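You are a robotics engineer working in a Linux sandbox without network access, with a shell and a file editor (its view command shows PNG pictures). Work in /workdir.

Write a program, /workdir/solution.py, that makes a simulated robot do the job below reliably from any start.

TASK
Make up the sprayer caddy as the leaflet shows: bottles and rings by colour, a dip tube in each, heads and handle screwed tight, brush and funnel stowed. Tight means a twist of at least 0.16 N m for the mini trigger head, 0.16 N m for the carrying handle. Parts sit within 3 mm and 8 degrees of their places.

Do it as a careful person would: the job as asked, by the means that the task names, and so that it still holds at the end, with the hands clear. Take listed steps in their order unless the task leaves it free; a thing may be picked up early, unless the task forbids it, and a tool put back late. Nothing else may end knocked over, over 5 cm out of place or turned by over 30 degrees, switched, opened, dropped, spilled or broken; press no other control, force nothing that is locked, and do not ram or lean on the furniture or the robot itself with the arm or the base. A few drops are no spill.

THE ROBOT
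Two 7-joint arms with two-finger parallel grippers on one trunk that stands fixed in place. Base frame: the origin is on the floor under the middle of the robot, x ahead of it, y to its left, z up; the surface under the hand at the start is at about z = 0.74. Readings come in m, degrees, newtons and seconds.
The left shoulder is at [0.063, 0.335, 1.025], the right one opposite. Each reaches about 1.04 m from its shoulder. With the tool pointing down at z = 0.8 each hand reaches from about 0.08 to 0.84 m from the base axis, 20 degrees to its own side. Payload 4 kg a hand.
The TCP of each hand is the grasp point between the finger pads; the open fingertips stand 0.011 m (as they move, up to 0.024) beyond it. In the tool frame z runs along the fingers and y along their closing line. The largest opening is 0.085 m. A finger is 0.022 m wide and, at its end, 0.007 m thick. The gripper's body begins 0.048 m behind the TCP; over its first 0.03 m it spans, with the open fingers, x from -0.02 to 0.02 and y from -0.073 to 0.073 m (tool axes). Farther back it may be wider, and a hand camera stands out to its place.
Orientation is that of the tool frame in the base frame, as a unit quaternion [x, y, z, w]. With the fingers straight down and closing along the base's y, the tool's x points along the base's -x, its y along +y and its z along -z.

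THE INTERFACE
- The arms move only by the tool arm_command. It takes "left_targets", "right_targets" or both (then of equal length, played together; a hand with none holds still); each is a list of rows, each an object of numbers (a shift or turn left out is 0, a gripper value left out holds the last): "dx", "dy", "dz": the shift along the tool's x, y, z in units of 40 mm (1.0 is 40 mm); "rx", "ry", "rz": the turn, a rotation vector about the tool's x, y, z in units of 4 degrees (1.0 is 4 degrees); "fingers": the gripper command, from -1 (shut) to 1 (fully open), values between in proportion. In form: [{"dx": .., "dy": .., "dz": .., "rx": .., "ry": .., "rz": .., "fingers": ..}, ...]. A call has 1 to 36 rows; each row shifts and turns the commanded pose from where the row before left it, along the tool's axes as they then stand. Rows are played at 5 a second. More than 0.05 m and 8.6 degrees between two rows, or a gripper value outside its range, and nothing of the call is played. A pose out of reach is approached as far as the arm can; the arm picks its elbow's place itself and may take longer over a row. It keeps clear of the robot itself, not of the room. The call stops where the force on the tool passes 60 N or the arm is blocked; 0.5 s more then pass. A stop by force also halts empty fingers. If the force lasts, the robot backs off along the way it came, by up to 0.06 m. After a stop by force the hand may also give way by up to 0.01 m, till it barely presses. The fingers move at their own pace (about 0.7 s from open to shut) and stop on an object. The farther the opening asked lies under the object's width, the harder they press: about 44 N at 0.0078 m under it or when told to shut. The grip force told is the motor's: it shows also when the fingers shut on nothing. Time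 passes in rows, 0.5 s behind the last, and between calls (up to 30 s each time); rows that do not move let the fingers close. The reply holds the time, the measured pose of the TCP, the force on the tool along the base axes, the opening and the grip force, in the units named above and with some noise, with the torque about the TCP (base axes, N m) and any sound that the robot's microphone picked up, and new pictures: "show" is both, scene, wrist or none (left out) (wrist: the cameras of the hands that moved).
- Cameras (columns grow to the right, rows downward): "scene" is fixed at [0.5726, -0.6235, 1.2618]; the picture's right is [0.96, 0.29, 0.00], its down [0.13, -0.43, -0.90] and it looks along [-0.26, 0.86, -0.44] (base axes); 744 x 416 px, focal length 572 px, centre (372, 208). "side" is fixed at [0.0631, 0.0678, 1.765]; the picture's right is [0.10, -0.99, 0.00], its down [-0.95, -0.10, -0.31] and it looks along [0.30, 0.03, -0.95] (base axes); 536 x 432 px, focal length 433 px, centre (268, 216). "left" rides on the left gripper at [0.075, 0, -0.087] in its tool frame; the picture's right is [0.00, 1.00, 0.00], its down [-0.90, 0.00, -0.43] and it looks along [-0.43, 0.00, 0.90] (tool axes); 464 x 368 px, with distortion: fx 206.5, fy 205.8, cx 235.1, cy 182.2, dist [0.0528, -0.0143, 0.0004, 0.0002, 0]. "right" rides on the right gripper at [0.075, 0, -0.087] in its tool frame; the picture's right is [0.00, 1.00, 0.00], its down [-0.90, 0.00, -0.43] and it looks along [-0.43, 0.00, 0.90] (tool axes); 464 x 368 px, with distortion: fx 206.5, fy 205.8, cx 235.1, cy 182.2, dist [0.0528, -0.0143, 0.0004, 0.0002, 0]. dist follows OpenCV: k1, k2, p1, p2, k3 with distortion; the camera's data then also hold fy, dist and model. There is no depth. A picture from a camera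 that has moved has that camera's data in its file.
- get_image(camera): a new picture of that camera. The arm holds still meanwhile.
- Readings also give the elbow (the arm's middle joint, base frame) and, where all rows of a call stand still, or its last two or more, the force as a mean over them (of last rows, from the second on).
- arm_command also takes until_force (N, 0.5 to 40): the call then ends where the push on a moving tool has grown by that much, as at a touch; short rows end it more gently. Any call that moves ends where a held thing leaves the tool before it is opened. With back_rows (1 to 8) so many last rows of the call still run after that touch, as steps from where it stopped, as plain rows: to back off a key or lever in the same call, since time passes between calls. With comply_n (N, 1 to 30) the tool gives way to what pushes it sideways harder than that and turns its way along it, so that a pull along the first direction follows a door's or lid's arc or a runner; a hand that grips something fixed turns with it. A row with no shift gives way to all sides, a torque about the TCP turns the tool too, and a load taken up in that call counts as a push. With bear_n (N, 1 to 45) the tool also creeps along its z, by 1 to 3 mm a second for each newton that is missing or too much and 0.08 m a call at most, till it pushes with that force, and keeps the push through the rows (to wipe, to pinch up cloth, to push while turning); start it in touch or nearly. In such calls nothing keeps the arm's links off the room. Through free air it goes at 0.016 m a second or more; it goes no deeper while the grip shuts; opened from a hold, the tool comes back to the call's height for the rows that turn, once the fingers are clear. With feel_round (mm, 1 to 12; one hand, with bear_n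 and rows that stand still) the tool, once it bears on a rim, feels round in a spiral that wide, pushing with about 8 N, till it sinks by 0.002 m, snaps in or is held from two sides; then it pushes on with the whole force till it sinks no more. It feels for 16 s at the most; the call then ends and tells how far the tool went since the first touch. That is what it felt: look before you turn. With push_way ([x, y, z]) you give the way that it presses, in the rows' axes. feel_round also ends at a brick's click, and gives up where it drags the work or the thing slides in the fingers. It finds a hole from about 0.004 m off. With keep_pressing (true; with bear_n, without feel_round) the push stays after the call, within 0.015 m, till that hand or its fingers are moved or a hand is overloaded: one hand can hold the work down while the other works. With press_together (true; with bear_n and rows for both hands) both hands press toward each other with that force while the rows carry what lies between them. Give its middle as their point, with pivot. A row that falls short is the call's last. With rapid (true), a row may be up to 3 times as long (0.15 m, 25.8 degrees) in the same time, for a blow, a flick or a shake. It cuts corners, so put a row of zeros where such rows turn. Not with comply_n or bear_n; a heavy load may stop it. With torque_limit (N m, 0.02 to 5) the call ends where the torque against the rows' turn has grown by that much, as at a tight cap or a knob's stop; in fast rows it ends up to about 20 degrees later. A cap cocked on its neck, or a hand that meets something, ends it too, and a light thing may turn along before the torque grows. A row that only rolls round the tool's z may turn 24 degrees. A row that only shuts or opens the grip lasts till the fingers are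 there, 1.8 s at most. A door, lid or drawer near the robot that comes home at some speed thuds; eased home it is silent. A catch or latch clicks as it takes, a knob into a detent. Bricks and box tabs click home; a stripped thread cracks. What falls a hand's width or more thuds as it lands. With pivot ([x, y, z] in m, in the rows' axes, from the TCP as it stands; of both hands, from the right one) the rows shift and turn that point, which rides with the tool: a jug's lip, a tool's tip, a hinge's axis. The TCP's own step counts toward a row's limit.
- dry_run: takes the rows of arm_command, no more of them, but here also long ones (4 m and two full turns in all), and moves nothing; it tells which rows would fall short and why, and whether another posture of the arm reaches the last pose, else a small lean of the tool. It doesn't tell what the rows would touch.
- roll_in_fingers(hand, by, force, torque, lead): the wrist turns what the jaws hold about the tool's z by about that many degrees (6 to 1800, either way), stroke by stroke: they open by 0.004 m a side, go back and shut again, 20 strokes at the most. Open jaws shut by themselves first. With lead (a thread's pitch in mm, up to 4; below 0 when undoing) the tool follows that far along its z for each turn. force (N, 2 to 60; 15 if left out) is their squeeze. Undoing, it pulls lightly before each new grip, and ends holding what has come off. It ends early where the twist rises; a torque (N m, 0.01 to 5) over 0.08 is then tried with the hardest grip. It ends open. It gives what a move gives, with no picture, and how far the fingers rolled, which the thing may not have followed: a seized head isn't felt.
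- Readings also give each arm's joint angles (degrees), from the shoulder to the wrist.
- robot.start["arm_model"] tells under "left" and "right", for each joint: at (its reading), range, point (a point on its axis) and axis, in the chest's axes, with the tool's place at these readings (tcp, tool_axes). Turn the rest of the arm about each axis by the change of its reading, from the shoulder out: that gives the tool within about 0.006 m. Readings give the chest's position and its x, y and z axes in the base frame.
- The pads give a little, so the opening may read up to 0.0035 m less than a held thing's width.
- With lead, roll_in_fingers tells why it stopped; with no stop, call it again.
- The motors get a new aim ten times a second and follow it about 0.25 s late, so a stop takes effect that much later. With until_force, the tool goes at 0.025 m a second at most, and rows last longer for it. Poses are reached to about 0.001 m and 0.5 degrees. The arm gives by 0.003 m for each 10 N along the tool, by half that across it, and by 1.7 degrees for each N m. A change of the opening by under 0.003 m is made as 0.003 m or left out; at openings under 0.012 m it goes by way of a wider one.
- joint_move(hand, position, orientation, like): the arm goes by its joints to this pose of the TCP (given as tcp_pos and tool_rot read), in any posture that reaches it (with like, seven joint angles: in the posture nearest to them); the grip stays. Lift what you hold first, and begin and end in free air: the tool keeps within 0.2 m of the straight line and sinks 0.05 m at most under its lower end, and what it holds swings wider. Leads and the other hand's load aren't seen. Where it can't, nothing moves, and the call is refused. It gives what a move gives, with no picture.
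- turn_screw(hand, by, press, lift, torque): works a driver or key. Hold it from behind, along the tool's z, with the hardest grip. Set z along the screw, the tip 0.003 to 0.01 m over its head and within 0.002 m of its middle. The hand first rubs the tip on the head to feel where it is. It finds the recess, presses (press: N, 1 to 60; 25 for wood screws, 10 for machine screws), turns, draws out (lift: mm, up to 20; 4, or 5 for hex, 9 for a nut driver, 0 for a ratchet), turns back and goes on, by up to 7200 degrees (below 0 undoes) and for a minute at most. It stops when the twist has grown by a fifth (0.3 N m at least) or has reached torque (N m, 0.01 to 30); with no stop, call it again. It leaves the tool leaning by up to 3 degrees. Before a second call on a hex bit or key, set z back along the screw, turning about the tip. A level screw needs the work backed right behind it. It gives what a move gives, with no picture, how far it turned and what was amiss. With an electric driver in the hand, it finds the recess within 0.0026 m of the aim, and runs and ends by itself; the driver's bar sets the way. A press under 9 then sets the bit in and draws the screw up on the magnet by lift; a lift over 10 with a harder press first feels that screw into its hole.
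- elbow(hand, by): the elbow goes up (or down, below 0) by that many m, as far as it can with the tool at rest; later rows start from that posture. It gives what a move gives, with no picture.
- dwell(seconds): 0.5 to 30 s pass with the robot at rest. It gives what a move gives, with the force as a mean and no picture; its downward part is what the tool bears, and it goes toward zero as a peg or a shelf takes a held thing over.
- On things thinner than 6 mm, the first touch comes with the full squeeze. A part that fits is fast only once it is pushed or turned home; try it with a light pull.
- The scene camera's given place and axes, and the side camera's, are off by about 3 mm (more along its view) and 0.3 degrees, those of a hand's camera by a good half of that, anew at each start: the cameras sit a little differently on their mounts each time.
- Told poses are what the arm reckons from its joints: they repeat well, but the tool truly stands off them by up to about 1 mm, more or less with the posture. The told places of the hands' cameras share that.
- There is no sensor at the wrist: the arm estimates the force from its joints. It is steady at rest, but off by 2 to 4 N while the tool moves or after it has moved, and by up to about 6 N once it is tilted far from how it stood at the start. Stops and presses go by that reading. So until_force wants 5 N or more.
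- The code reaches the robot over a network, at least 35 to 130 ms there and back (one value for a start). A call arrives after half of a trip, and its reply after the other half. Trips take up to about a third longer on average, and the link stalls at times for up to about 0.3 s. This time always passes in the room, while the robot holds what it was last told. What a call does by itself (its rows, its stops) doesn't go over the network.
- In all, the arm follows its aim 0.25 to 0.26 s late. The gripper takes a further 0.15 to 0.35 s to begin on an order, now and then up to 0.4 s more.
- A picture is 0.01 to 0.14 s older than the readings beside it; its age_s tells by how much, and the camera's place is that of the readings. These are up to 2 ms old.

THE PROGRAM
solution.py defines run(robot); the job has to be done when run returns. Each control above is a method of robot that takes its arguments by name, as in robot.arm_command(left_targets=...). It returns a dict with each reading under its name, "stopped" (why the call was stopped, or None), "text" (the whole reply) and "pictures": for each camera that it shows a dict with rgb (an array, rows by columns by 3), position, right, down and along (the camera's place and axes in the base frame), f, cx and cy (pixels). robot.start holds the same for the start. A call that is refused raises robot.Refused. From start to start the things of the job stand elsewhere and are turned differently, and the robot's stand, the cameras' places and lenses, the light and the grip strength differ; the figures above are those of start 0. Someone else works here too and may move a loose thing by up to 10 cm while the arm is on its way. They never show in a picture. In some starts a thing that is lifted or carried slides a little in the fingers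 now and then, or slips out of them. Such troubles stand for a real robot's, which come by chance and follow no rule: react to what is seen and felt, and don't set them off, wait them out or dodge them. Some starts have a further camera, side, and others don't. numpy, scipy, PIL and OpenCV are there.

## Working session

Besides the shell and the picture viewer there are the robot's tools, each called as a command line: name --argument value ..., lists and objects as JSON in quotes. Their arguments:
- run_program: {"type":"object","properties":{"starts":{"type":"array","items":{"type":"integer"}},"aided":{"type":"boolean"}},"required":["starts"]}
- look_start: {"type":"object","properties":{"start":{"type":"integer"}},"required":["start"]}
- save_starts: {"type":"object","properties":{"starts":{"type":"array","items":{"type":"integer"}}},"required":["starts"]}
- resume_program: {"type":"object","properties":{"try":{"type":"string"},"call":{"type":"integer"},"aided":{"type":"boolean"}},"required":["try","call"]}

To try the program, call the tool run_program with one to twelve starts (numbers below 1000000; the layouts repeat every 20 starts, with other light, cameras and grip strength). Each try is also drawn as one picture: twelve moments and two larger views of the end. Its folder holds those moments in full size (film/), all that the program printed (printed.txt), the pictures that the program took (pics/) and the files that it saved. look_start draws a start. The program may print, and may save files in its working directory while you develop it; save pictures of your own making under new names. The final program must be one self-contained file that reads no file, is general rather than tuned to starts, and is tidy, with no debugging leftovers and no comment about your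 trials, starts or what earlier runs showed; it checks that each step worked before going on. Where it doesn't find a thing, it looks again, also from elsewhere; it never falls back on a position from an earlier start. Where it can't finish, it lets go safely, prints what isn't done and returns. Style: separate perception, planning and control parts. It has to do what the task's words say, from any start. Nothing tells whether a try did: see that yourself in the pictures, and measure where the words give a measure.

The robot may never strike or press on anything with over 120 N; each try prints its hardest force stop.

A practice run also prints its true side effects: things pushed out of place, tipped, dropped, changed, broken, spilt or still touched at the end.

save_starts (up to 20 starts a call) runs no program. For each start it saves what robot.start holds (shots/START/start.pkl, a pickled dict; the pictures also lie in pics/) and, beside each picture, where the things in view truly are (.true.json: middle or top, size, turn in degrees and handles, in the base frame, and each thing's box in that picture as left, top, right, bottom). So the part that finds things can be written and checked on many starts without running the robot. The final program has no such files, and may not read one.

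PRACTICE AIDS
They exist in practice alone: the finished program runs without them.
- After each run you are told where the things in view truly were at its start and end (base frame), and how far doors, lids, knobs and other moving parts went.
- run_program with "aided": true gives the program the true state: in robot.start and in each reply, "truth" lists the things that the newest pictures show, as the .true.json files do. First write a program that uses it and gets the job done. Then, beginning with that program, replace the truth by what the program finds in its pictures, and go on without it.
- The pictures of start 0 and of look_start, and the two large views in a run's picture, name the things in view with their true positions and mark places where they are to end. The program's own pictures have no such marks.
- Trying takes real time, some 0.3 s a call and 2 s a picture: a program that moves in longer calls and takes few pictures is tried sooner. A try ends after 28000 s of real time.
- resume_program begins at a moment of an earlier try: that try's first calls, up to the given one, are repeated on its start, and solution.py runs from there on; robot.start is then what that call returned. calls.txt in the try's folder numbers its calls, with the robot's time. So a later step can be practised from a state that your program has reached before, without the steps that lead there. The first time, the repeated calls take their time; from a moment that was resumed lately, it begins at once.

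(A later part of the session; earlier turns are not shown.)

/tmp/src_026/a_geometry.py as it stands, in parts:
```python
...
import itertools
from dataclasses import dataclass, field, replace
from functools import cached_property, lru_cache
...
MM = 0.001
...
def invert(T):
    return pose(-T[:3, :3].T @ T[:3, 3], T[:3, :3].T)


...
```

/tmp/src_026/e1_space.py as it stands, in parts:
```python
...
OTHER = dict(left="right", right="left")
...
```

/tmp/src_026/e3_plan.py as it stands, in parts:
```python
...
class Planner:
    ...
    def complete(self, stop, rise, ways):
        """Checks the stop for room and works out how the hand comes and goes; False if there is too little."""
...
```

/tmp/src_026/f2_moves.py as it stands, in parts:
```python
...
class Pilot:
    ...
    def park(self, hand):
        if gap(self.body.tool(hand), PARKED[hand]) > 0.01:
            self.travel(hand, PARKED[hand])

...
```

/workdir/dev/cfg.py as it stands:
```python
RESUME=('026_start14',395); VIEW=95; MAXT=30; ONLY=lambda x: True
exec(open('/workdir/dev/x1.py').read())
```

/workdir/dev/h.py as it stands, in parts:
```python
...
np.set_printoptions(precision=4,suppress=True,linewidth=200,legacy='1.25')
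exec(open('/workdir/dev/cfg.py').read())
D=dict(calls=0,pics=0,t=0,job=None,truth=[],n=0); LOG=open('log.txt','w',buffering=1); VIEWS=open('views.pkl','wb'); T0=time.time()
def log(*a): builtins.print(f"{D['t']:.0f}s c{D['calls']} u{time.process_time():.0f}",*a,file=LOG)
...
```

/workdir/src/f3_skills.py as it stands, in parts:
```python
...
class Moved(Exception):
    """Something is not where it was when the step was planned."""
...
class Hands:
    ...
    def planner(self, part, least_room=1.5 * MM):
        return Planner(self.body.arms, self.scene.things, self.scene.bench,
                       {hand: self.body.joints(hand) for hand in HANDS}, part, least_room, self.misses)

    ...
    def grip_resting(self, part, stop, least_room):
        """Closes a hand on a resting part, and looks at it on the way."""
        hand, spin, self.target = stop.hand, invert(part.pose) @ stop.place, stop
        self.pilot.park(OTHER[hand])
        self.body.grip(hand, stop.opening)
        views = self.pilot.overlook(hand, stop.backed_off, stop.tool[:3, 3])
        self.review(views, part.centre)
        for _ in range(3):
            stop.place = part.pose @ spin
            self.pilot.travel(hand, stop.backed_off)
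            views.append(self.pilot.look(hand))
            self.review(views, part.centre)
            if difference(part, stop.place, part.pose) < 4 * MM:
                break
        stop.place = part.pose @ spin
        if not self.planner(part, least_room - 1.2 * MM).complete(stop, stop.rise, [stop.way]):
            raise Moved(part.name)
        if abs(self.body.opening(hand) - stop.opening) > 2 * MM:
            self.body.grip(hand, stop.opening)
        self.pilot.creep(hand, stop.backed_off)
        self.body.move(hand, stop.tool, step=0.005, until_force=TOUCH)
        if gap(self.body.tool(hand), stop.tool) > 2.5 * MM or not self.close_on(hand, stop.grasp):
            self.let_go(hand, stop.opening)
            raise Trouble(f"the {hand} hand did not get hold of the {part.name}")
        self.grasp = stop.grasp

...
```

```bash
cd /workdir; sed -i 's/from dataclasses import dataclass, field, replace/from dataclasses import dataclass, replace/' src/a_geometry.py; for s in 10 18 19; do echo == $s; grep -n -B7 -A6 "no free route" runs/026_start$s/log.txt | cut -c1-190; done; grep -h "PRINT" runs/026*/log.txt | cut -d' ' -f5- | sed 's/\(green\|yellow\|red\|blue\) //' | sort | uniq -c | sort -rn
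```

```text
== 10
725-780s c483 u69  recheck head True m0.24 s0.67 d[0. 0. 0.] r[0. 0. 0.]  v99 ov115
726-784s c484 u69    . arm_c l 9 {'until_force': 12.0} [ 0.5564 -0.0818  0.8125] F [-2.7, -0.9, -0.7] Mz 0.22 w 0.06 0.0 q [ 16  53 -17  81 -29  37  79]
727-785s c485 u69    . arm_c l 2  [ 0.5563 -0.0819  0.8127] F [-2.6, -0.9, -0.7] Mz 0.21 w 0.06 0.0 q [ 16  53 -17  81 -29  37  79]
728-785s c486 u69  recheck rack True m0.56 s0.78 d[ 0.1 -0.5  0. ] r[ 0. -0.  0.]  v100 
729-785s c486 u69  recheck board True m0.42 s0.70 d[ 0.4 -0.1  0. ] r[-0. -0.  0.]  v100 
730-785s c486 u69  recheck head True m0.24 s0.79 d[ 0.5  2.4 -5. ] r[50.7  1.1 -0.7]  v100 ov116
731-790s c487 u71    . arm_c l 4 {'until_force': 12.0} [ 0.5569 -0.0814  0.8523] F [-0.9, 1.0, 0.3] Mz 0.08 w 0.06 0.0 q [ 16  50 -16  80 -28  41  76]
732:790s c487 u73 PRINT Trouble: no free route for the left hand.
733-793s c488 u73    . arm_c l 2  [ 0.5568 -0.0814  0.8523] F [-1.0, 1.0, 0.4] Mz 0.08 w 0.06 0.1 q [ 16  50 -16  80 -28  41  76]
734-794s c489 u73    . arm_c r 2  [ 0.5599 -0.3452  1.4202] F [0.2, -2.6, -0.8] Mz 0.29 w 0.0851 0.0 q [ 1  0  4 56 -3 74  3]
735-800s c490 u73    . arm_c l 24  [0.5594 0.3465 1.4183] F [1.5, -2.8, -1.2] Mz 0.43 w 0.06 0.1 q [-1  0  3 57 -3 73  3]
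736-800s c490 u73     . off [-0.6  1.5 -1.7]
737-800s c491 u73    . arm_c r 1  [ 0.5599 -0.3451  1.4202] F [0.1, -2.0, -0.7] Mz 0.17 w 0.0851 0.2 q [ 1  0  4 56 -3 74  3]
738-803s c492 u73    . arm_c r 12  [ 0.486  -0.1799  0.9499] F [0.4, -0.9, 0.3] Mz 0.13 w 0.0851 0.1 q [ 12  25 -10  93   5  62 -23]
== 18
1283-1457s c841 u82    . arm_c r 2  [ 0.4424 -0.0719  1.066 ] F [1.0, 1.6, 1.0] Mz -0.02 w 0.0181 24.8 q [  9  13  -3 100 -39  64   5]
1284-1457s c842 u82  load handle m0.18 s0.70 d[-1.5  0.2  0.8] r[ 0.  -0.9 -0.2] [ -1.5   0.2 156.2]  v140  px1.2 ov160
1285-1457s c842 u82 FIT handle right tilt 1 w16 at [0.5187 0.1253 0.9377] cost 0.09 open 0.030 rise 0.020
1286-1461s c843 u82    . arm_c r 15  [0.5383 0.0552 1.0772] F [0.2, -1.9, 0.5] Mz 0.07 w 0.0181 24.9 q [ 36  47 -12  30   8 103  63]
1287-1462s c844 u82    . arm_c r 2  [0.538  0.0554 1.0777] F [0.4, -1.5, 0.8] Mz 0.02 w 0.0181 25.3 q [ 35  47 -12  30   8 103  63]
1288-1462s c845 u82  recheck caddy True m-0.49 s0.64 d[ 3.2 -0.6  0. ] r[-0.   0.  -0.3] truth-est [-1.8 -0.8 -1.7] tilt 0 v141 
1289-1462s c845 u82  aim [0.5218 0.1258 0.7815] d[0. 0. 0.] r[0. 0. 0.] ov161
1290:1462s c845 u85 PRINT Trouble: no free route for the right hand.
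1291-1466s c846 u85    . arm_c l 2  [0.5604 0.3446 1.4204] F [-1.0, -2.2, -0.5] Mz 0.34 w 0.0281 0.0 q [ 2  0  6 56 -3 74  3]
1292-1467s c847 u85    . arm_c r 2  [0.538  0.0554 1.0777] F [0.4, -1.6, 0.8] Mz 0.02 w 0.0181 25.1 q [ 35  47 -12  30   8 103  63]
1293-1467s c847 u85 FIT handle right tilt 1 w16 at [0.5212 0.1249 0.9377] cost 0.25 open 0.030 rise 0.020
1294-1469s c848 u85    . arm_c r 5  [0.5027 0.0547 1.0782] F [2.8, -0.7, 0.6] Mz -0.05 w 0.0181 25.4 q [38 40 -7 42  4 97 32]
1295-1470s c849 u85    . arm_c r 2  [0.5026 0.0547 1.0777] F [2.3, -0.9, 0.3] Mz -0.02 w 0.0181 25.2 q [38 40 -7 42  4 97 32]
1296-1470s c850 u85  recheck caddy True m-0.36 s0.61 d[-0.2 -0.5  0. ] r[ 0.  -0.   0.1] truth-est [-1.6 -0.4 -1.7] tilt 0 v142 
== 19
1007-1103s c649 u70    . arm_c l 11 {'until_force': 7.0} [0.4618 0.3889 0.8049] F [-4.9, -0.5, -0.8] Mz -0.16 w 0.0168 41.4 q [14 65 17 67  8 95 28] stopped in row 9 (left hand): the force o
1008-1103s c649 u70     . off [0.6 0.2 7.1]
1009-1104s c650 u70    . arm_c l 1  [0.4618 0.3889 0.8048] F [-4.9, -0.6, -1.2] Mz -0.16 w 0.0283 0.1 q [14 65 17 67  8 95 28]
1010-1106s c651 u70    . arm_c l 5 {'until_force': 12.0} [0.4926 0.3712 0.8325] F [-4.3, 1.8, -2.8] Mz 0.12 w 0.0283 0.1 q [ 14  66  17  57   8 104  28]
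1011-1106s c651 u70 TAKE handle left tilt 0 w16 at [0.451  0.395  0.8954] cost 0.07 open 0.030 rise 0.016 0.0015
1012-1108s c652 u70    . arm_c l 1  [0.4926 0.3714 0.8326] F [-4.3, 1.7, -2.8] Mz 0.11 w 0.0311 0.0 q [ 14  66  17  57   8 104  28]
1013-1115s c653 u75    . arm_c l 5 {'until_force': 12.0} [0.4922 0.3716 0.8725] F [-5.0, -2.0, -2.9] Mz -0.35 w 0.0311 0.1 q [ 14  63  17  57   9 107  30]
1014:1115s c653 u75 PRINT Trouble: no free route for the left hand.
1015-1116s c654 u75    . arm_c l 2  [0.4921 0.3716 0.8722] F [-5.0, -1.9, -2.9] Mz -0.33 w 0.0311 0.2 q [ 14  63  17  57   9 107  30]
1016-1118s c655 u75    . arm_c r 2  [ 0.5604 -0.3449  1.4199] F [3.1, -0.3, -1.1] Mz -0.15 w 0.0416 0.0 q [ 4  0  8 57 -3 73  3]
1017-1120s c656 u75    . arm_c l 1  [0.4921 0.3715 0.8723] F [-5.0, -1.9, -2.9] Mz -0.34 w 0.0851 0.1 q [ 14  63  17  57   9 107  30]
1018-1121s c657 u76    . arm_c l 2  [0.4916 0.372  0.9204] F [-4.2, -1.1, -3.4] Mz -0.24 w 0.0851 0.1 q [ 14  60  18  56  10 112  31]
1019-1124s c658 u76    . arm_c l 7  [0.4274 0.1202 1.0724] F [-0.8, 1.3, -3.1] Mz 0.08 w 0.0851 0.1 q [ 41  21  19  77  -8  90 -18]
1020-1124s c658 u76     . off [0.8 1.  1.7]
      9 Trouble: the head at the pocket does not go in.
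      8 The caddy is made up.
      6 Trouble: no way to take and fit the head at the pocket.
      6 Trouble: no way to get hold of the head at the pocket.
      3 Trouble: no way to take and fit the handle.
      2 Trouble: no free route for the left hand.
      1 Trouble: the tube is not in the hand as it should be.
      1 Trouble: the tube at the pocket does not sit as it should.
      1 Trouble: the ring at the pocket does not go in.
      1 Trouble: the right hand did not get hold of the head.
      1 Trouble: the right hand cannot turn back for a new grip.
      1 Trouble: the left hand did not get hold of the handle.
      1 Trouble: the handle does not go in.
      1 Trouble: the funnel does not go in.
      1 Trouble: no free route for the right hand.
      1 Not where it was: ring.
      1 Not done: head at the pocket, head at the red pocket.
      1 Not done: head at the pocket, handle.
```

```bash
cd /workdir; python3 - <<'E'
def sub(p,old,new):
    s=open(p).read(); assert s.count(old)==1,(p,old,s.count(old)); open(p,'w').write(s.replace(old,new))
p='src/f3_skills.py'
sub(p,'''        hand, spin, self.target = stop.hand, invert(part.pose) @ stop.place, stop
        self.pilot.park(OTHER[hand])
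''','''        hand, spin, self.target = stop.hand, invert(part.pose) @ stop.place, stop

        def follow_part():
            stop.place = part.pose @ spin
            if not self.planner(part, least_room - 1.2 * MM).complete(stop, stop.rise, [stop.way]):
                raise Moved(part.name)

        self.pilot.park(OTHER[hand])
''')
sub(p,'''        for _ in range(3):
            stop.place = part.pose @ spin
            self.pilot.travel''','''        for _ in range(3):
            follow_part()
            self.pilot.travel''')
sub(p,'''        stop.place = part.pose @ spin
        if not self.planner(part, least_room - 1.2 * MM).complete(stop, stop.rise, [stop.way]):
            raise Moved(part.name)
        if abs(''','''        follow_part()
        if abs(''')
sub('dev/h.py',"exec(open('/workdir/dev/cfg.py').read())\n","")
E
echo 'RESUME=None; MAXT=30; ONLY=lambda x: True' > dev/cfg.py; python3 dev/mk.py cfg.py h.py; python3 -c "import solution" ; rm -f log.txt views.pkl; cd dev; time python3 t44.py "[0,7,13]" 2>&1 | tail -5 | cut -c1-250
```

```text
025_start0 None  | han m0.67 s0.72 fun m0.34 s0.81 hea m0.55 s0.74 hea m0.34 s0.66 hea m0.16 s0.71 hea m0.16 s0.68 t27
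025_start7 0.326  | han m0.57 s0.81 fun m0.33 s0.78 hea m0.48 s0.70 hea m0.42 s0.69 hea m0.30 s0.70 hea m0.21 s0.70 t22
026_start13 None  | han m0.64 s0.86 fun m0.45 s0.87 hea m0.33 s0.71 hea m0.17 s0.73 hea m-0.06 s0.79 hea m0.22 s0.76 t25
real	1m15.191s
user	1m15.082s
sys	0m0.213s
```

save_starts --starts '[20,21,22,23,24,25,26,27,28,29,30,31,32,33,34,35,36,37,38,39]'

```text
shots/20: start.pkl, pics/000_scene.true.json, pics/000_right.true.json, pics/000_left.true.json, pics/000_side.true.json
shots/21: start.pkl, pics/000_scene.true.json, pics/000_right.true.json, pics/000_left.true.json, pics/000_side.true.json
shots/22: start.pkl, pics/000_scene.true.json, pics/000_right.true.json, pics/000_left.true.json, pics/000_side.true.json
shots/23: start.pkl, pics/000_scene.true.json, pics/000_right.true.json, pics/000_left.true.json, pics/000_side.true.json
shots/24: start.pkl, pics/000_scene.true.json, pics/000_right.true.json, pics/000_left.true.json, pics/000_side.true.json
shots/25: start.pkl, pics/000_scene.true.json, pics/000_right.true.json, pics/000_left.true.json, pics/000_side.true.json
shots/26: start.pkl, pics/000_scene.true.json, pics/000_right.true.json, pics/000_left.true.json, pics/000_side.true.json
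shots/27: start.pkl, pics/000_scene.true.json, pics/000_right.true.json, pics/000_left.true.json, pics/000_side.true.json
shots/28: start.pkl, pics/000_scene.true.json, pics/000_right.true.json, pics/000_left.true.json, pics/000_side.true.json
shots/29: start.pkl, pics/000_scene.true.json, pics/000_right.true.json, pics/000_left.true.json, pics/000_side.true.json
shots/30: start.pkl, pics/000_scene.true.json, pics/000_right.true.json, pics/000_left.true.json, pics/000_side.true.json
shots/31: start.pkl, pics/000_scene.true.json, pics/000_right.true.json, pics/000_left.true.json, pics/000_side.true.json
shots/32: start.pkl, pics/000_scene.true.json, pics/000_right.true.json, pics/000_left.true.json, pics/000_side.true.json
shots/33: start.pkl, pics/000_scene.true.json, pics/000_right.true.json, pics/000_left.true.json, pics/000_side.true.json
shots/34: start.pkl, pics/000_scene.true.json, pics/000_right.true.json, pics/000_left.true.json, pics/000_side.true.json
shots/35: start.pkl, pics/000_scene.true.json, pics/000_right.true.json, pics/000_left.true.json, pics/000_side.true.json
shots/36: start.pkl, pics/000_scene.true.json, pics/000_right.true.json, pics/000_left.true.json, pics/000_side.true.json
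shots/37: start.pkl, pics/000_scene.true.json, pics/000_right.true.json, pics/000_left.true.json, pics/000_side.true.json
shots/38: start.pkl, pics/000_scene.true.json, pics/000_right.true.json, pics/000_left.true.json, pics/000_side.true.json
shots/39: start.pkl, pics/000_scene.true.json, pics/000_right.true.json, pics/000_left.true.json, pics/000_side.true.json
```

run_program --starts '[20,21,22,23,24,25,26,27,28,29]'

```text
start 20: the program ran to its end; ended at 1535 s after 858 calls; force stops 0; side effects: none; picture: runs/029_start20/film.png
truly, at the start (base frame, m): sprayer caddy middle [0.434, 0.188, 0.765], turned -93.0 degrees; blue square bottle middle [0.281, 0.458, 0.79], turned 3.0 degrees; blue neck ring middle [0.298, 0.25, 0.744], turned 65.0 degrees; dip tube middle [0.505, -0.152, 0.799], turned 85.0 degrees; red square bottle middle [0.334, 0.344, 0.79], turned -74.0 degrees; red neck ring middle [0.245, 0.369, 0.744], turned 121.0 degrees; dip tube middle [0.469, -0.149, 0.799], turned 85.0 degrees; yellow square bottle middle [0.456, 0.36, 0.79], turned -153.0 degrees; yellow neck ring middle [0.251, 0.104, 0.744], turned 88.0 degrees; dip tube middle [0.433, -0.146, 0.799], turned 85.0 degrees; green square bottle middle [0.358, 0.41, 0.79], turned 90.0 degrees; green neck ring middle [0.249, 0.161, 0.744], turned 91.0 degrees; dip tube middle [0.397, -0.143, 0.799], turned 85.0 degrees; neck brush middle [0.357, -0.14, 0.798], turned 85.0 degrees; mini funnel middle [0.308, -0.136, 0.78], turned 85.0 degrees; mini trigger head middle [0.484, 0.003, 0.758], turned 165.0 degrees
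truly, at the end (base frame, m): sprayer caddy middle [0.435, 0.19, 0.765], turned -96.0 degrees; blue square bottle middle [0.49, 0.235, 0.796], turned -8.0 degrees; blue neck ring middle [0.491, 0.234, 0.828], turned 80.0 degrees; dip tube middle [0.49, 0.234, 0.812], turned 97.0 degrees; red square bottle middle [0.48, 0.136, 0.796], turned -98.0 degrees; red neck ring middle [0.481, 0.136, 0.828], turned 87.0 degrees; dip tube middle [0.48, 0.135, 0.812], turned 102.0 degrees; yellow square bottle middle [0.39, 0.245, 0.796], turned 172.0 degrees; yellow neck ring middle [0.391, 0.246, 0.828], turned 80.0 degrees; dip tube middle [0.391, 0.246, 0.812], turned 89.0 degrees; green square bottle middle [0.38, 0.146, 0.796], turned 82.0 degrees; green neck ring middle [0.381, 0.147, 0.828], turned 76.0 degrees; dip tube middle [0.381, 0.146, 0.812], turned 128.0 degrees; neck brush middle [0.501, 0.184, 0.796], turned -138.0 degrees; mini funnel middle [0.372, 0.197, 0.778], turned 27.0 degrees; mini trigger head middle [0.379, 0.136, 0.859], turned 85.0 degrees
914s Not where it was: head.
925s Not where it was: head.
937s Not where it was: head.
1239s Not where it was: handle.
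1535s The caddy is made up. 
sim 1535 cpu 91 real 2358 calls 858 mem 167

start 21: the program ran to its end; ended at 1586 s after 884 calls; force stops 0; side effects: none; picture: runs/029_start21/film.png
truly, at the start (base frame, m): sprayer caddy middle [0.535, 0.204, 0.765], turned -66.0 degrees; blue square bottle middle [0.407, 0.527, 0.79], turned -144.0 degrees; blue neck ring middle [0.362, 0.214, 0.744], turned 90.0 degrees; dip tube middle [0.595, -0.113, 0.799], turned 91.0 degrees; red square bottle middle [0.413, 0.404, 0.79], turned -36.0 degrees; red neck ring middle [0.322, 0.347, 0.744], turned 127.0 degrees; dip tube middle [0.559, -0.113, 0.799], turned 91.0 degrees; yellow square bottle middle [0.551, 0.376, 0.79], turned -96.0 degrees; yellow neck ring middle [0.379, 0.137, 0.744], turned 1.0 degrees; dip tube middle [0.523, -0.114, 0.799], turned 91.0 degrees; green square bottle middle [0.53, 0.461, 0.79], turned 32.0 degrees; green neck ring middle [0.34, 0.286, 0.744], turned -32.0 degrees; dip tube middle [0.487, -0.114, 0.799], turned 91.0 degrees; neck brush middle [0.447, -0.115, 0.798], turned 91.0 degrees; mini funnel middle [0.397, -0.115, 0.78], turned 91.0 degrees; mini trigger head middle [0.536, -0.004, 0.753], turned -53.0 degrees
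truly, at the end (base frame, m): sprayer caddy middle [0.539, 0.207, 0.765], turned -70.0 degrees; blue square bottle middle [0.569, 0.272, 0.796], turned -162.0 degrees; blue neck ring middle [0.57, 0.271, 0.828], turned 101.0 degrees; dip tube middle [0.569, 0.272, 0.812], turned 97.0 degrees; red square bottle middle [0.604, 0.178, 0.796], turned -72.0 degrees; red neck ring middle [0.604, 0.178, 0.828], turned 107.0 degrees; dip tube middle [0.604, 0.178, 0.812], turned 103.0 degrees; yellow square bottle middle [0.475, 0.237, 0.796], turned -162.0 degrees; yellow neck ring middle [0.476, 0.237, 0.828], turned 16.0 degrees; green square bottle middle [0.51, 0.143, 0.796], turned 18.0 degrees; green neck ring middle [0.509, 0.143, 0.828], turned -56.0 degrees; dip tube middle [0.51, 0.144, 0.812], turned 102.0 degrees; neck brush middle [0.602, 0.23, 0.796], turned 159.0 degrees; mini funnel middle [0.479, 0.185, 0.778], turned 128.0 degrees; mini trigger head middle [0.568, 0.282, 0.858], turned -82.0 degrees; mini trigger head middle [0.508, 0.133, 0.858], turned 80.0 degrees
756s Not where it was: head.
1232s Trouble: no free route for the left hand.
1246s Trouble: no free route for the left hand.
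1257s Trouble: no free route for the left hand.
1586s The caddy is made up. 
sim 1586 cpu 106 real 2446 calls 884 mem 166

start 22: the program ran to its end; ended at 1507 s after 889 calls; force stops 0; side effects: none; picture: runs/029_start22/film.png
truly, at the start (base frame, m): sprayer caddy middle [0.566, 0.142, 0.765], turned -79.0 degrees; blue square bottle middle [0.4, 0.456, 0.79], turned 164.0 degrees; blue neck ring middle [0.391, 0.126, 0.744], turned -143.0 degrees; dip tube middle [0.631, -0.158, 0.799], turned 88.0 degrees; red square bottle middle [0.41, 0.189, 0.79], turned 13.0 degrees; red neck ring middle [0.368, 0.352, 0.744], turned 9.0 degrees; dip tube middle [0.595, -0.156, 0.799], turned 88.0 degrees; yellow square bottle middle [0.507, 0.294, 0.79], turned -71.0 degrees; yellow neck ring middle [0.34, 0.062, 0.744], turned -150.0 degrees; dip tube middle [0.559, -0.155, 0.799], turned 88.0 degrees; green square bottle middle [0.491, 0.405, 0.79], turned 136.0 degrees; green neck ring middle [0.34, 0.19, 0.744], turned -21.0 degrees; dip tube middle [0.523, -0.154, 0.799], turned 88.0 degrees; neck brush middle [0.483, -0.153, 0.798], turned 88.0 degrees; mini funnel middle [0.395, -0.143, 0.772], turned -2.0 degrees; mini trigger head middle [0.62, -0.037, 0.761], turned -113.0 degrees
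truly, at the end (base frame, m): sprayer caddy middle [0.568, 0.142, 0.765], turned -79.0 degrees; blue square bottle middle [0.607, 0.2, 0.796], turned -172.0 degrees; blue neck ring middle [0.608, 0.201, 0.828], turned -134.0 degrees; dip tube middle [0.608, 0.201, 0.812], turned 106.0 degrees; red square bottle middle [0.626, 0.102, 0.796], turned 8.0 degrees; red neck ring middle [0.625, 0.102, 0.828], turned -19.0 degrees; dip tube middle [0.626, 0.102, 0.812], turned 121.0 degrees; yellow square bottle middle [0.509, 0.182, 0.796], turned -82.0 degrees; yellow neck ring middle [0.508, 0.182, 0.828], turned -118.0 degrees; dip tube middle [0.51, 0.182, 0.812], turned 92.0 degrees; green square bottle middle [0.528, 0.084, 0.796], turned 98.0 degrees; green neck ring middle [0.528, 0.084, 0.828], turned -35.0 degrees; dip tube middle [0.528, 0.083, 0.812], turned 100.0 degrees; neck brush middle [0.633, 0.154, 0.796], turned 156.0 degrees; mini funnel middle [0.505, 0.13, 0.778], turned -14.0 degrees; mini trigger head middle [0.53, 0.074, 0.859], turned 103.0 degrees
1030s Trouble: the head slipped out of the left hand.
1507s The caddy is made up. 
sim 1507 cpu 88 real 2326 calls 889 mem 165

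start 23: the program ran to its end; ended at 623 s after 89 calls; force stops 0; side effects: none; picture: runs/029_start23/film.png
truly, at the start (base frame, m): sprayer caddy middle [0.525, 0.15, 0.765], turned -90.0 degrees; blue square bottle middle [0.379, 0.448, 0.79], turned -163.0 degrees; blue neck ring middle [0.334, 0.165, 0.744], turned -132.0 degrees; dip tube middle [0.597, -0.114, 0.799], turned 93.0 degrees; red square bottle middle [0.432, 0.345, 0.79], turned -41.0 degrees; red neck ring middle [0.364, 0.309, 0.744], turned -98.0 degrees; dip tube middle [0.561, -0.116, 0.799], turned 93.0 degrees; yellow square bottle middle [0.577, 0.319, 0.79], turned 59.0 degrees; yellow neck ring middle [0.319, 0.101, 0.744], turned 50.0 degrees; dip tube middle [0.525, -0.118, 0.799], turned 93.0 degrees; green square bottle middle [0.527, 0.403, 0.79], turned 39.0 degrees; green neck ring middle [0.421, 0.277, 0.744], turned -74.0 degrees; dip tube middle [0.489, -0.12, 0.799], turned 93.0 degrees; neck brush middle [0.449, -0.122, 0.798], turned 93.0 degrees; mini funnel middle [0.368, -0.1, 0.774], turned 167.0 degrees; mini trigger head middle [0.65, -0.02, 0.752], turned 47.0 degrees
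truly, at the end (base frame, m): sprayer caddy middle [0.525, 0.15, 0.765], turned -90.0 degrees; blue square bottle middle [0.379, 0.448, 0.79], turned -163.0 degrees; blue neck ring middle [0.334, 0.165, 0.744], turned -132.0 degrees; dip tube middle [0.597, -0.114, 0.799], turned 93.0 degrees; red square bottle middle [0.432, 0.345, 0.79], turned -41.0 degrees; red neck ring middle [0.364, 0.309, 0.744], turned -98.0 degrees; dip tube middle [0.561, -0.116, 0.799], turned 93.0 degrees; yellow square bottle middle [0.577, 0.319, 0.79], turned 59.0 degrees; yellow neck ring middle [0.319, 0.101, 0.744], turned 50.0 degrees; dip tube middle [0.525, -0.118, 0.799], turned 93.0 degrees; green square bottle middle [0.527, 0.403, 0.79], turned 39.0 degrees; green neck ring middle [0.421, 0.277, 0.744], turned -74.0 degrees; dip tube middle [0.489, -0.12, 0.799], turned 93.0 degrees; neck brush middle [0.449, -0.122, 0.798], turned 93.0 degrees; mini funnel middle [0.368, -0.1, 0.774], turned 167.0 degrees; mini trigger head middle [0.65, -0.02, 0.752], turned 47.0 degrees
342s Trouble: no free route for the left hand.
363s Trouble: no free route for the left hand.
383s Trouble: no free route for the left hand.
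404s Trouble: no free route for the left hand.
426s Trouble: no free route for the left hand.
446s Trouble: no free route for the left hand.
469s Trouble: no free route for the left hand.
491s Trouble: no free route for the left hand.
514s Trouble: no free route for the left hand.
536s Trouble: no free route for the left hand.
558s Trouble: no free route for the left hand.
580s Trouble: no free route for the left hand.
601s Trouble: no free route for the left hand.
623s Trouble: no free route for the left hand. 
sim 623 cpu 557 real 1095 calls 89 mem 102

start 24: the program ran to its end; ended at 1509 s after 901 calls; force stops 0; side effects: none; picture: runs/029_start24/film.png
truly, at the start (base frame, m): sprayer caddy middle [0.552, 0.173, 0.765], turned 88.0 degrees; blue square bottle middle [0.425, 0.49, 0.79], turned -106.0 degrees; blue neck ring middle [0.316, 0.135, 0.744], turned -168.0 degrees; dip tube middle [0.66, -0.09, 0.799], turned 93.0 degrees; red square bottle middle [0.357, 0.236, 0.79], turned -179.0 degrees; red neck ring middle [0.331, 0.348, 0.744], turned -17.0 degrees; dip tube middle [0.624, -0.092, 0.799], turned 93.0 degrees; yellow square bottle middle [0.551, 0.315, 0.79], turned -62.0 degrees; yellow neck ring middle [0.418, 0.087, 0.744], turned -91.0 degrees; dip tube middle [0.588, -0.094, 0.799], turned 93.0 degrees; green square bottle middle [0.435, 0.305, 0.79], turned 164.0 degrees; green neck ring middle [0.399, 0.395, 0.744], turned 67.0 degrees; dip tube middle [0.552, -0.097, 0.799], turned 93.0 degrees; neck brush middle [0.512, -0.099, 0.798], turned 93.0 degrees; mini funnel middle [0.462, -0.102, 0.78], turned 93.0 degrees; mini trigger head middle [0.649, 0.021, 0.752], turned 86.0 degrees
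truly, at the end (base frame, m): sprayer caddy middle [0.556, 0.175, 0.765], turned 86.0 degrees; blue square bottle middle [0.502, 0.128, 0.796], turned 174.0 degrees; blue neck ring middle [0.503, 0.128, 0.828], turned 175.0 degrees; dip tube middle [0.502, 0.127, 0.812], turned 114.0 degrees; red square bottle middle [0.509, 0.228, 0.796], turned 174.0 degrees; red neck ring middle [0.509, 0.227, 0.828], turned -28.0 degrees; dip tube middle [0.509, 0.227, 0.812], turned 113.0 degrees; yellow square bottle middle [0.602, 0.121, 0.796], turned -96.0 degrees; yellow neck ring middle [0.602, 0.12, 0.828], turned -70.0 degrees; dip tube middle [0.602, 0.121, 0.812], turned 115.0 degrees; green square bottle middle [0.609, 0.221, 0.796], turned 174.0 degrees; green neck ring middle [0.608, 0.221, 0.828], turned 36.0 degrees; dip tube middle [0.608, 0.221, 0.812], turned 123.0 degrees; neck brush middle [0.49, 0.179, 0.796], turned 125.0 degrees; mini funnel middle [0.619, 0.171, 0.778], turned 36.0 degrees; mini trigger head middle [0.513, 0.127, 0.859], turned 177.0 degrees
1389s Trouble: the left hand did not get hold of the funnel.
1509s The caddy is made up. 
sim 1509 cpu 91 real 2295 calls 901 mem 165

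start 25: the program ran to its end; ended at 1653 s after 927 calls; force stops 0; side effects: none; picture: runs/029_start25/film.png
truly, at the start (base frame, m): sprayer caddy middle [0.538, 0.086, 0.765], turned -92.0 degrees; blue square bottle middle [0.454, 0.432, 0.79], turned 125.0 degrees; blue neck ring middle [0.41, 0.159, 0.744], turned 76.0 degrees; dip tube middle [0.61, -0.195, 0.799], turned 90.0 degrees; red square bottle middle [0.433, 0.268, 0.79], turned -62.0 degrees; red neck ring middle [0.483, 0.334, 0.744], turned 93.0 degrees; dip tube middle [0.574, -0.195, 0.799], turned 90.0 degrees; yellow square bottle middle [0.51, 0.223, 0.79], turned -113.0 degrees; yellow neck ring middle [0.393, 0.078, 0.744], turned 61.0 degrees; dip tube middle [0.538, -0.195, 0.799], turned 90.0 degrees; green square bottle middle [0.534, 0.403, 0.79], turned -50.0 degrees; green neck ring middle [0.338, 0.227, 0.744], turned 165.0 degrees; dip tube middle [0.502, -0.195, 0.799], turned 90.0 degrees; neck brush middle [0.462, -0.195, 0.798], turned 90.0 degrees; mini funnel middle [0.358, -0.233, 0.772], turned 94.0 degrees; mini trigger head middle [0.63, -0.101, 0.752], turned -171.0 degrees
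truly, at the end (base frame, m): sprayer caddy middle [0.543, 0.094, 0.765], turned -99.0 degrees; blue square bottle middle [0.6, 0.136, 0.796], turned 79.0 degrees; blue neck ring middle [0.6, 0.136, 0.828], turned 79.0 degrees; dip tube middle [0.6, 0.136, 0.812], turned 54.0 degrees; red square bottle middle [0.584, 0.037, 0.796], turned -101.0 degrees; red neck ring middle [0.584, 0.037, 0.828], turned 56.0 degrees; dip tube middle [0.584, 0.036, 0.812], turned 106.0 degrees; yellow square bottle middle [0.501, 0.151, 0.796], turned -100.0 degrees; yellow neck ring middle [0.501, 0.151, 0.828], turned 83.0 degrees; dip tube middle [0.501, 0.151, 0.812], turned 62.0 degrees; green square bottle middle [0.485, 0.052, 0.796], turned -101.0 degrees; green neck ring middle [0.486, 0.051, 0.828], turned 131.0 degrees; dip tube middle [0.486, 0.052, 0.812], turned 72.0 degrees; neck brush middle [0.608, 0.083, 0.796], turned 118.0 degrees; mini funnel middle [0.48, 0.103, 0.778], turned -112.0 degrees; mini trigger head middle [0.479, 0.044, 0.858], turned 53.0 degrees
1653s The caddy is made up. 
sim 1653 cpu 94 real 2527 calls 927 mem 165

start 26: the program ran to its end; ended at 1555 s after 930 calls; force stops 0; side effects: none; picture: runs/029_start26/film.png
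truly, at the start (base frame, m): sprayer caddy middle [0.475, 0.1, 0.765], turned -90.0 degrees; blue square bottle middle [0.33, 0.39, 0.79], turned 85.0 degrees; blue neck ring middle [0.268, 0.126, 0.744], turned -78.0 degrees; dip tube middle [0.57, -0.202, 0.799], turned 89.0 degrees; red square bottle middle [0.408, 0.299, 0.79], turned 140.0 degrees; red neck ring middle [0.272, 0.291, 0.744], turned -74.0 degrees; dip tube middle [0.534, -0.202, 0.799], turned 89.0 degrees; yellow square bottle middle [0.516, 0.235, 0.79], turned 120.0 degrees; yellow neck ring middle [0.34, 0.113, 0.744], turned 106.0 degrees; dip tube middle [0.498, -0.201, 0.799], turned 89.0 degrees; green square bottle middle [0.442, 0.396, 0.79], turned 36.0 degrees; green neck ring middle [0.333, 0.236, 0.744], turned 101.0 degrees; dip tube middle [0.462, -0.2, 0.799], turned 89.0 degrees; neck brush middle [0.422, -0.2, 0.798], turned 89.0 degrees; mini funnel middle [0.357, -0.154, 0.772], turned 11.0 degrees; mini trigger head middle [0.502, -0.031, 0.756], turned 161.0 degrees
truly, at the end (base frame, m): sprayer caddy middle [0.484, 0.106, 0.765], turned -97.0 degrees; blue square bottle middle [0.54, 0.149, 0.796], turned -6.0 degrees; blue neck ring middle [0.541, 0.149, 0.828], turned -107.0 degrees; dip tube middle [0.539, 0.149, 0.812], turned 177.0 degrees; red square bottle middle [0.528, 0.051, 0.796], turned 81.0 degrees; red neck ring middle [0.529, 0.051, 0.828], turned -122.0 degrees; dip tube middle [0.528, 0.05, 0.812], turned 104.0 degrees; yellow square bottle middle [0.44, 0.162, 0.796], turned 83.0 degrees; yellow neck ring middle [0.441, 0.161, 0.828], turned 85.0 degrees; dip tube middle [0.44, 0.161, 0.812], turned -127.0 degrees; green square bottle middle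 [0.429, 0.062, 0.796], turned -8.0 degrees; green neck ring middle [0.429, 0.062, 0.828], turned 71.0 degrees; dip tube middle [0.428, 0.062, 0.812], turned 108.0 degrees; neck brush middle [0.549, 0.098, 0.796], turned 105.0 degrees; mini funnel middle [0.42, 0.113, 0.778], turned 8.0 degrees; mini trigger head middle [0.424, 0.053, 0.858], turned 61.0 degrees
1201s Trouble: the left hand lost its grip.
1219s Trouble: the head at the blue pocket does not sit as it should.
1230s Trouble: no way to take and fit the head at the blue pocket.
1235s Trouble: no way to take and fit the head at the blue pocket.
1238s Trouble: no way to take and fit the head at the blue pocket.
1242s Trouble: no way to take and fit the head at the blue pocket.
1245s Trouble: no way to take and fit the head at the blue pocket.
1249s Trouble: no way to take and fit the head at the blue pocket.
1555s Not done: head at the blue pocket. 
sim 1555 cpu 103 real 2467 calls 930 mem 168

start 27: the program ran to its end; ended at 1847 s after 1107 calls; force stops 0; side effects: none; picture: runs/029_start27/film.png
truly, at the start (base frame, m): sprayer caddy middle [0.565, 0.143, 0.765], turned -110.0 degrees; blue square bottle middle [0.471, 0.411, 0.79], turned -144.0 degrees; blue neck ring middle [0.349, 0.148, 0.744], turned -94.0 degrees; dip tube middle [0.584, -0.208, 0.799], turned 89.0 degrees; red square bottle middle [0.425, 0.311, 0.79], turned 88.0 degrees; red neck ring middle [0.382, 0.232, 0.744], turned 4.0 degrees; dip tube middle [0.548, -0.208, 0.799], turned 89.0 degrees; yellow square bottle middle [0.506, 0.307, 0.79], turned 34.0 degrees; yellow neck ring middle [0.399, 0.059, 0.744], turned 34.0 degrees; dip tube middle [0.512, -0.207, 0.799], turned 89.0 degrees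; green square bottle middle [0.542, 0.434, 0.79], turned 17.0 degrees; green neck ring middle [0.407, 0.126, 0.744], turned 169.0 degrees; dip tube middle [0.476, -0.207, 0.799], turned 89.0 degrees; neck brush middle [0.436, -0.207, 0.798], turned 89.0 degrees; mini funnel middle [0.389, -0.163, 0.772], turned -103.0 degrees; mini trigger head middle [0.63, -0.028, 0.756], turned 180.0 degrees
truly, at the end (base frame, m): sprayer caddy middle [0.565, 0.143, 0.765], turned -111.0 degrees; blue square bottle middle [0.629, 0.171, 0.796], turned 157.0 degrees; blue neck ring middle [0.63, 0.171, 0.828], turned -68.0 degrees; dip tube middle [0.63, 0.171, 0.812], turned 93.0 degrees; red square bottle middle [0.594, 0.078, 0.796], turned 67.0 degrees; red neck ring middle [0.593, 0.078, 0.828], turned 2.0 degrees; dip tube middle [0.594, 0.078, 0.812], turned 4.0 degrees; yellow square bottle middle [0.536, 0.207, 0.796], turned -23.0 degrees; yellow neck ring middle [0.536, 0.208, 0.828], turned 61.0 degrees; dip tube middle [0.536, 0.208, 0.812], turned 102.0 degrees; green square bottle middle [0.5, 0.114, 0.796], turned -23.0 degrees; green neck ring middle [0.501, 0.114, 0.828], turned 176.0 degrees; dip tube middle [0.5, 0.115, 0.812], turned -174.0 degrees; neck brush middle [0.627, 0.119, 0.796], turned -68.0 degrees; mini funnel middle [0.505, 0.166, 0.778], turned -70.0 degrees; mini trigger head middle [0.537, 0.218, 0.858], turned -93.0 degrees
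374s Trouble: the ring at the red pocket does not go in.
382s Trouble: the red ring has tipped in the fingers.
1282s Trouble: the head at the blue pocket does not go in.
1345s Trouble: the head at the blue pocket does not go in.
1818s Trouble: the brush does not go in.
1847s The caddy is made up. 
sim 1847 cpu 96 real 2786 calls 1107 mem 163

start 28: the program ran to its end; ended at 1651 s after 994 calls; force stops 0; side effects: none; picture: runs/029_start28/film.png
truly, at the start (base frame, m): sprayer caddy middle [0.551, 0.098, 0.765], turned -148.0 degrees; blue square bottle middle [0.339, 0.358, 0.79], turned 120.0 degrees; blue neck ring middle [0.37, 0.116, 0.744], turned 108.0 degrees; dip tube middle [0.61, -0.195, 0.799], turned 90.0 degrees; red square bottle middle [0.489, 0.319, 0.79], turned -97.0 degrees; red neck ring middle [0.365, 0.285, 0.744], turned 121.0 degrees; dip tube middle [0.574, -0.195, 0.799], turned 90.0 degrees; yellow square bottle middle [0.496, 0.259, 0.79], turned 92.0 degrees; yellow neck ring middle [0.327, 0.056, 0.744], turned 94.0 degrees; dip tube middle [0.538, -0.195, 0.799], turned 90.0 degrees; green square bottle middle [0.463, 0.411, 0.79], turned 153.0 degrees; green neck ring middle [0.314, 0.21, 0.744], turned -77.0 degrees; dip tube middle [0.502, -0.195, 0.799], turned 90.0 degrees; neck brush middle [0.462, -0.195, 0.798], turned 90.0 degrees; mini funnel middle [0.412, -0.195, 0.78], turned 90.0 degrees; mini trigger head middle [0.666, -0.078, 0.752], turned -114.0 degrees
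truly, at the end (base frame, m): sprayer caddy middle [0.553, 0.099, 0.765], turned -149.0 degrees; blue square bottle middle [0.621, 0.082, 0.796], turned 118.0 degrees; blue neck ring middle [0.621, 0.081, 0.828], turned 62.0 degrees; dip tube middle [0.622, 0.082, 0.812], turned 114.0 degrees; red square bottle middle [0.535, 0.03, 0.796], turned -152.0 degrees; red neck ring middle [0.536, 0.03, 0.828], turned 87.0 degrees; dip tube middle [0.535, 0.03, 0.812], turned 128.0 degrees; yellow square bottle middle [0.57, 0.168, 0.796], turned 119.0 degrees; yellow neck ring middle [0.57, 0.167, 0.828], turned 130.0 degrees; dip tube middle [0.57, 0.167, 0.812], turned -27.0 degrees; green square bottle middle [0.484, 0.116, 0.796], turned 118.0 degrees; green neck ring middle [0.484, 0.116, 0.828], turned -110.0 degrees; dip tube middle [0.485, 0.116, 0.812], turned 89.0 degrees; neck brush middle [0.587, 0.043, 0.796], turned 45.0 degrees; mini funnel middle [0.521, 0.154, 0.778], turned 64.0 degrees; mini trigger head middle [0.579, 0.172, 0.858], turned -153.0 degrees
871s Trouble: the head at the yellow pocket does not go in.
933s Trouble: the head at the yellow pocket does not go in.
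1651s The caddy is made up. 
sim 1651 cpu 90 real 2568 calls 994 mem 167

start 29: the program ran to its end; ended at 1924 s after 1159 calls; force stops 0; side effects: none; picture: runs/029_start29/film.png
truly, at the start (base frame, m): sprayer caddy middle [0.475, 0.1, 0.765], turned -90.0 degrees; blue square bottle middle [0.394, 0.321, 0.79], turned 71.0 degrees; blue neck ring middle [0.317, 0.143, 0.744], turned -61.0 degrees; dip tube middle [0.557, -0.211, 0.799], turned 91.0 degrees; red square bottle middle [0.393, 0.24, 0.79], turned 155.0 degrees; red neck ring middle [0.319, 0.327, 0.744], turned 129.0 degrees; dip tube middle [0.521, -0.211, 0.799], turned 91.0 degrees; yellow square bottle middle [0.477, 0.287, 0.79], turned 19.0 degrees; yellow neck ring middle [0.284, -0.005, 0.744], turned -99.0 degrees; dip tube middle [0.485, -0.212, 0.799], turned 91.0 degrees; green square bottle middle [0.358, 0.393, 0.79], turned 10.0 degrees; green neck ring middle [0.232, 0.123, 0.744], turned -33.0 degrees; dip tube middle [0.449, -0.212, 0.799], turned 91.0 degrees; neck brush middle [0.409, -0.213, 0.798], turned 91.0 degrees; mini funnel middle [0.32, -0.186, 0.772], turned -24.0 degrees; mini trigger head middle [0.576, -0.04, 0.752], turned 115.0 degrees
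truly, at the end (base frame, m): sprayer caddy middle [0.478, 0.101, 0.765], turned -92.0 degrees; blue square bottle middle [0.53, 0.149, 0.796], turned -4.0 degrees; blue neck ring middle [0.53, 0.149, 0.828], turned -80.0 degrees; dip tube middle [0.53, 0.15, 0.812], turned 66.0 degrees; red square bottle middle [0.526, 0.05, 0.796], turned 175.0 degrees; red neck ring middle [0.526, 0.049, 0.828], turned -25.0 degrees; dip tube middle [0.526, 0.05, 0.812], turned 113.0 degrees; yellow square bottle middle [0.43, 0.153, 0.796], turned -5.0 degrees; yellow neck ring middle [0.429, 0.152, 0.828], turned -70.0 degrees; dip tube middle [0.43, 0.152, 0.812], turned 55.0 degrees; green square bottle middle [0.426, 0.053, 0.796], turned -5.0 degrees; green neck ring middle [0.425, 0.053, 0.828], turned -59.0 degrees; dip tube middle [0.427, 0.053, 0.812], turned 127.0 degrees; neck brush middle [0.544, 0.099, 0.796], turned 129.0 degrees; mini funnel middle [0.414, 0.103, 0.778], turned -137.0 degrees; mini trigger head middle [0.421, 0.158, 0.858], turned -27.0 degrees
391s Trouble: the ring at the red pocket does not go in.
399s Trouble: the red ring has tipped in the fingers.
967s Trouble: the head at the yellow pocket does not go in.
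1028s Trouble: the head at the yellow pocket does not go in.
1762s Trouble: the right hand did not get hold of the funnel.
1924s The caddy is made up. 
sim 1924 cpu 100 real 2886 calls 1159 mem 165
```

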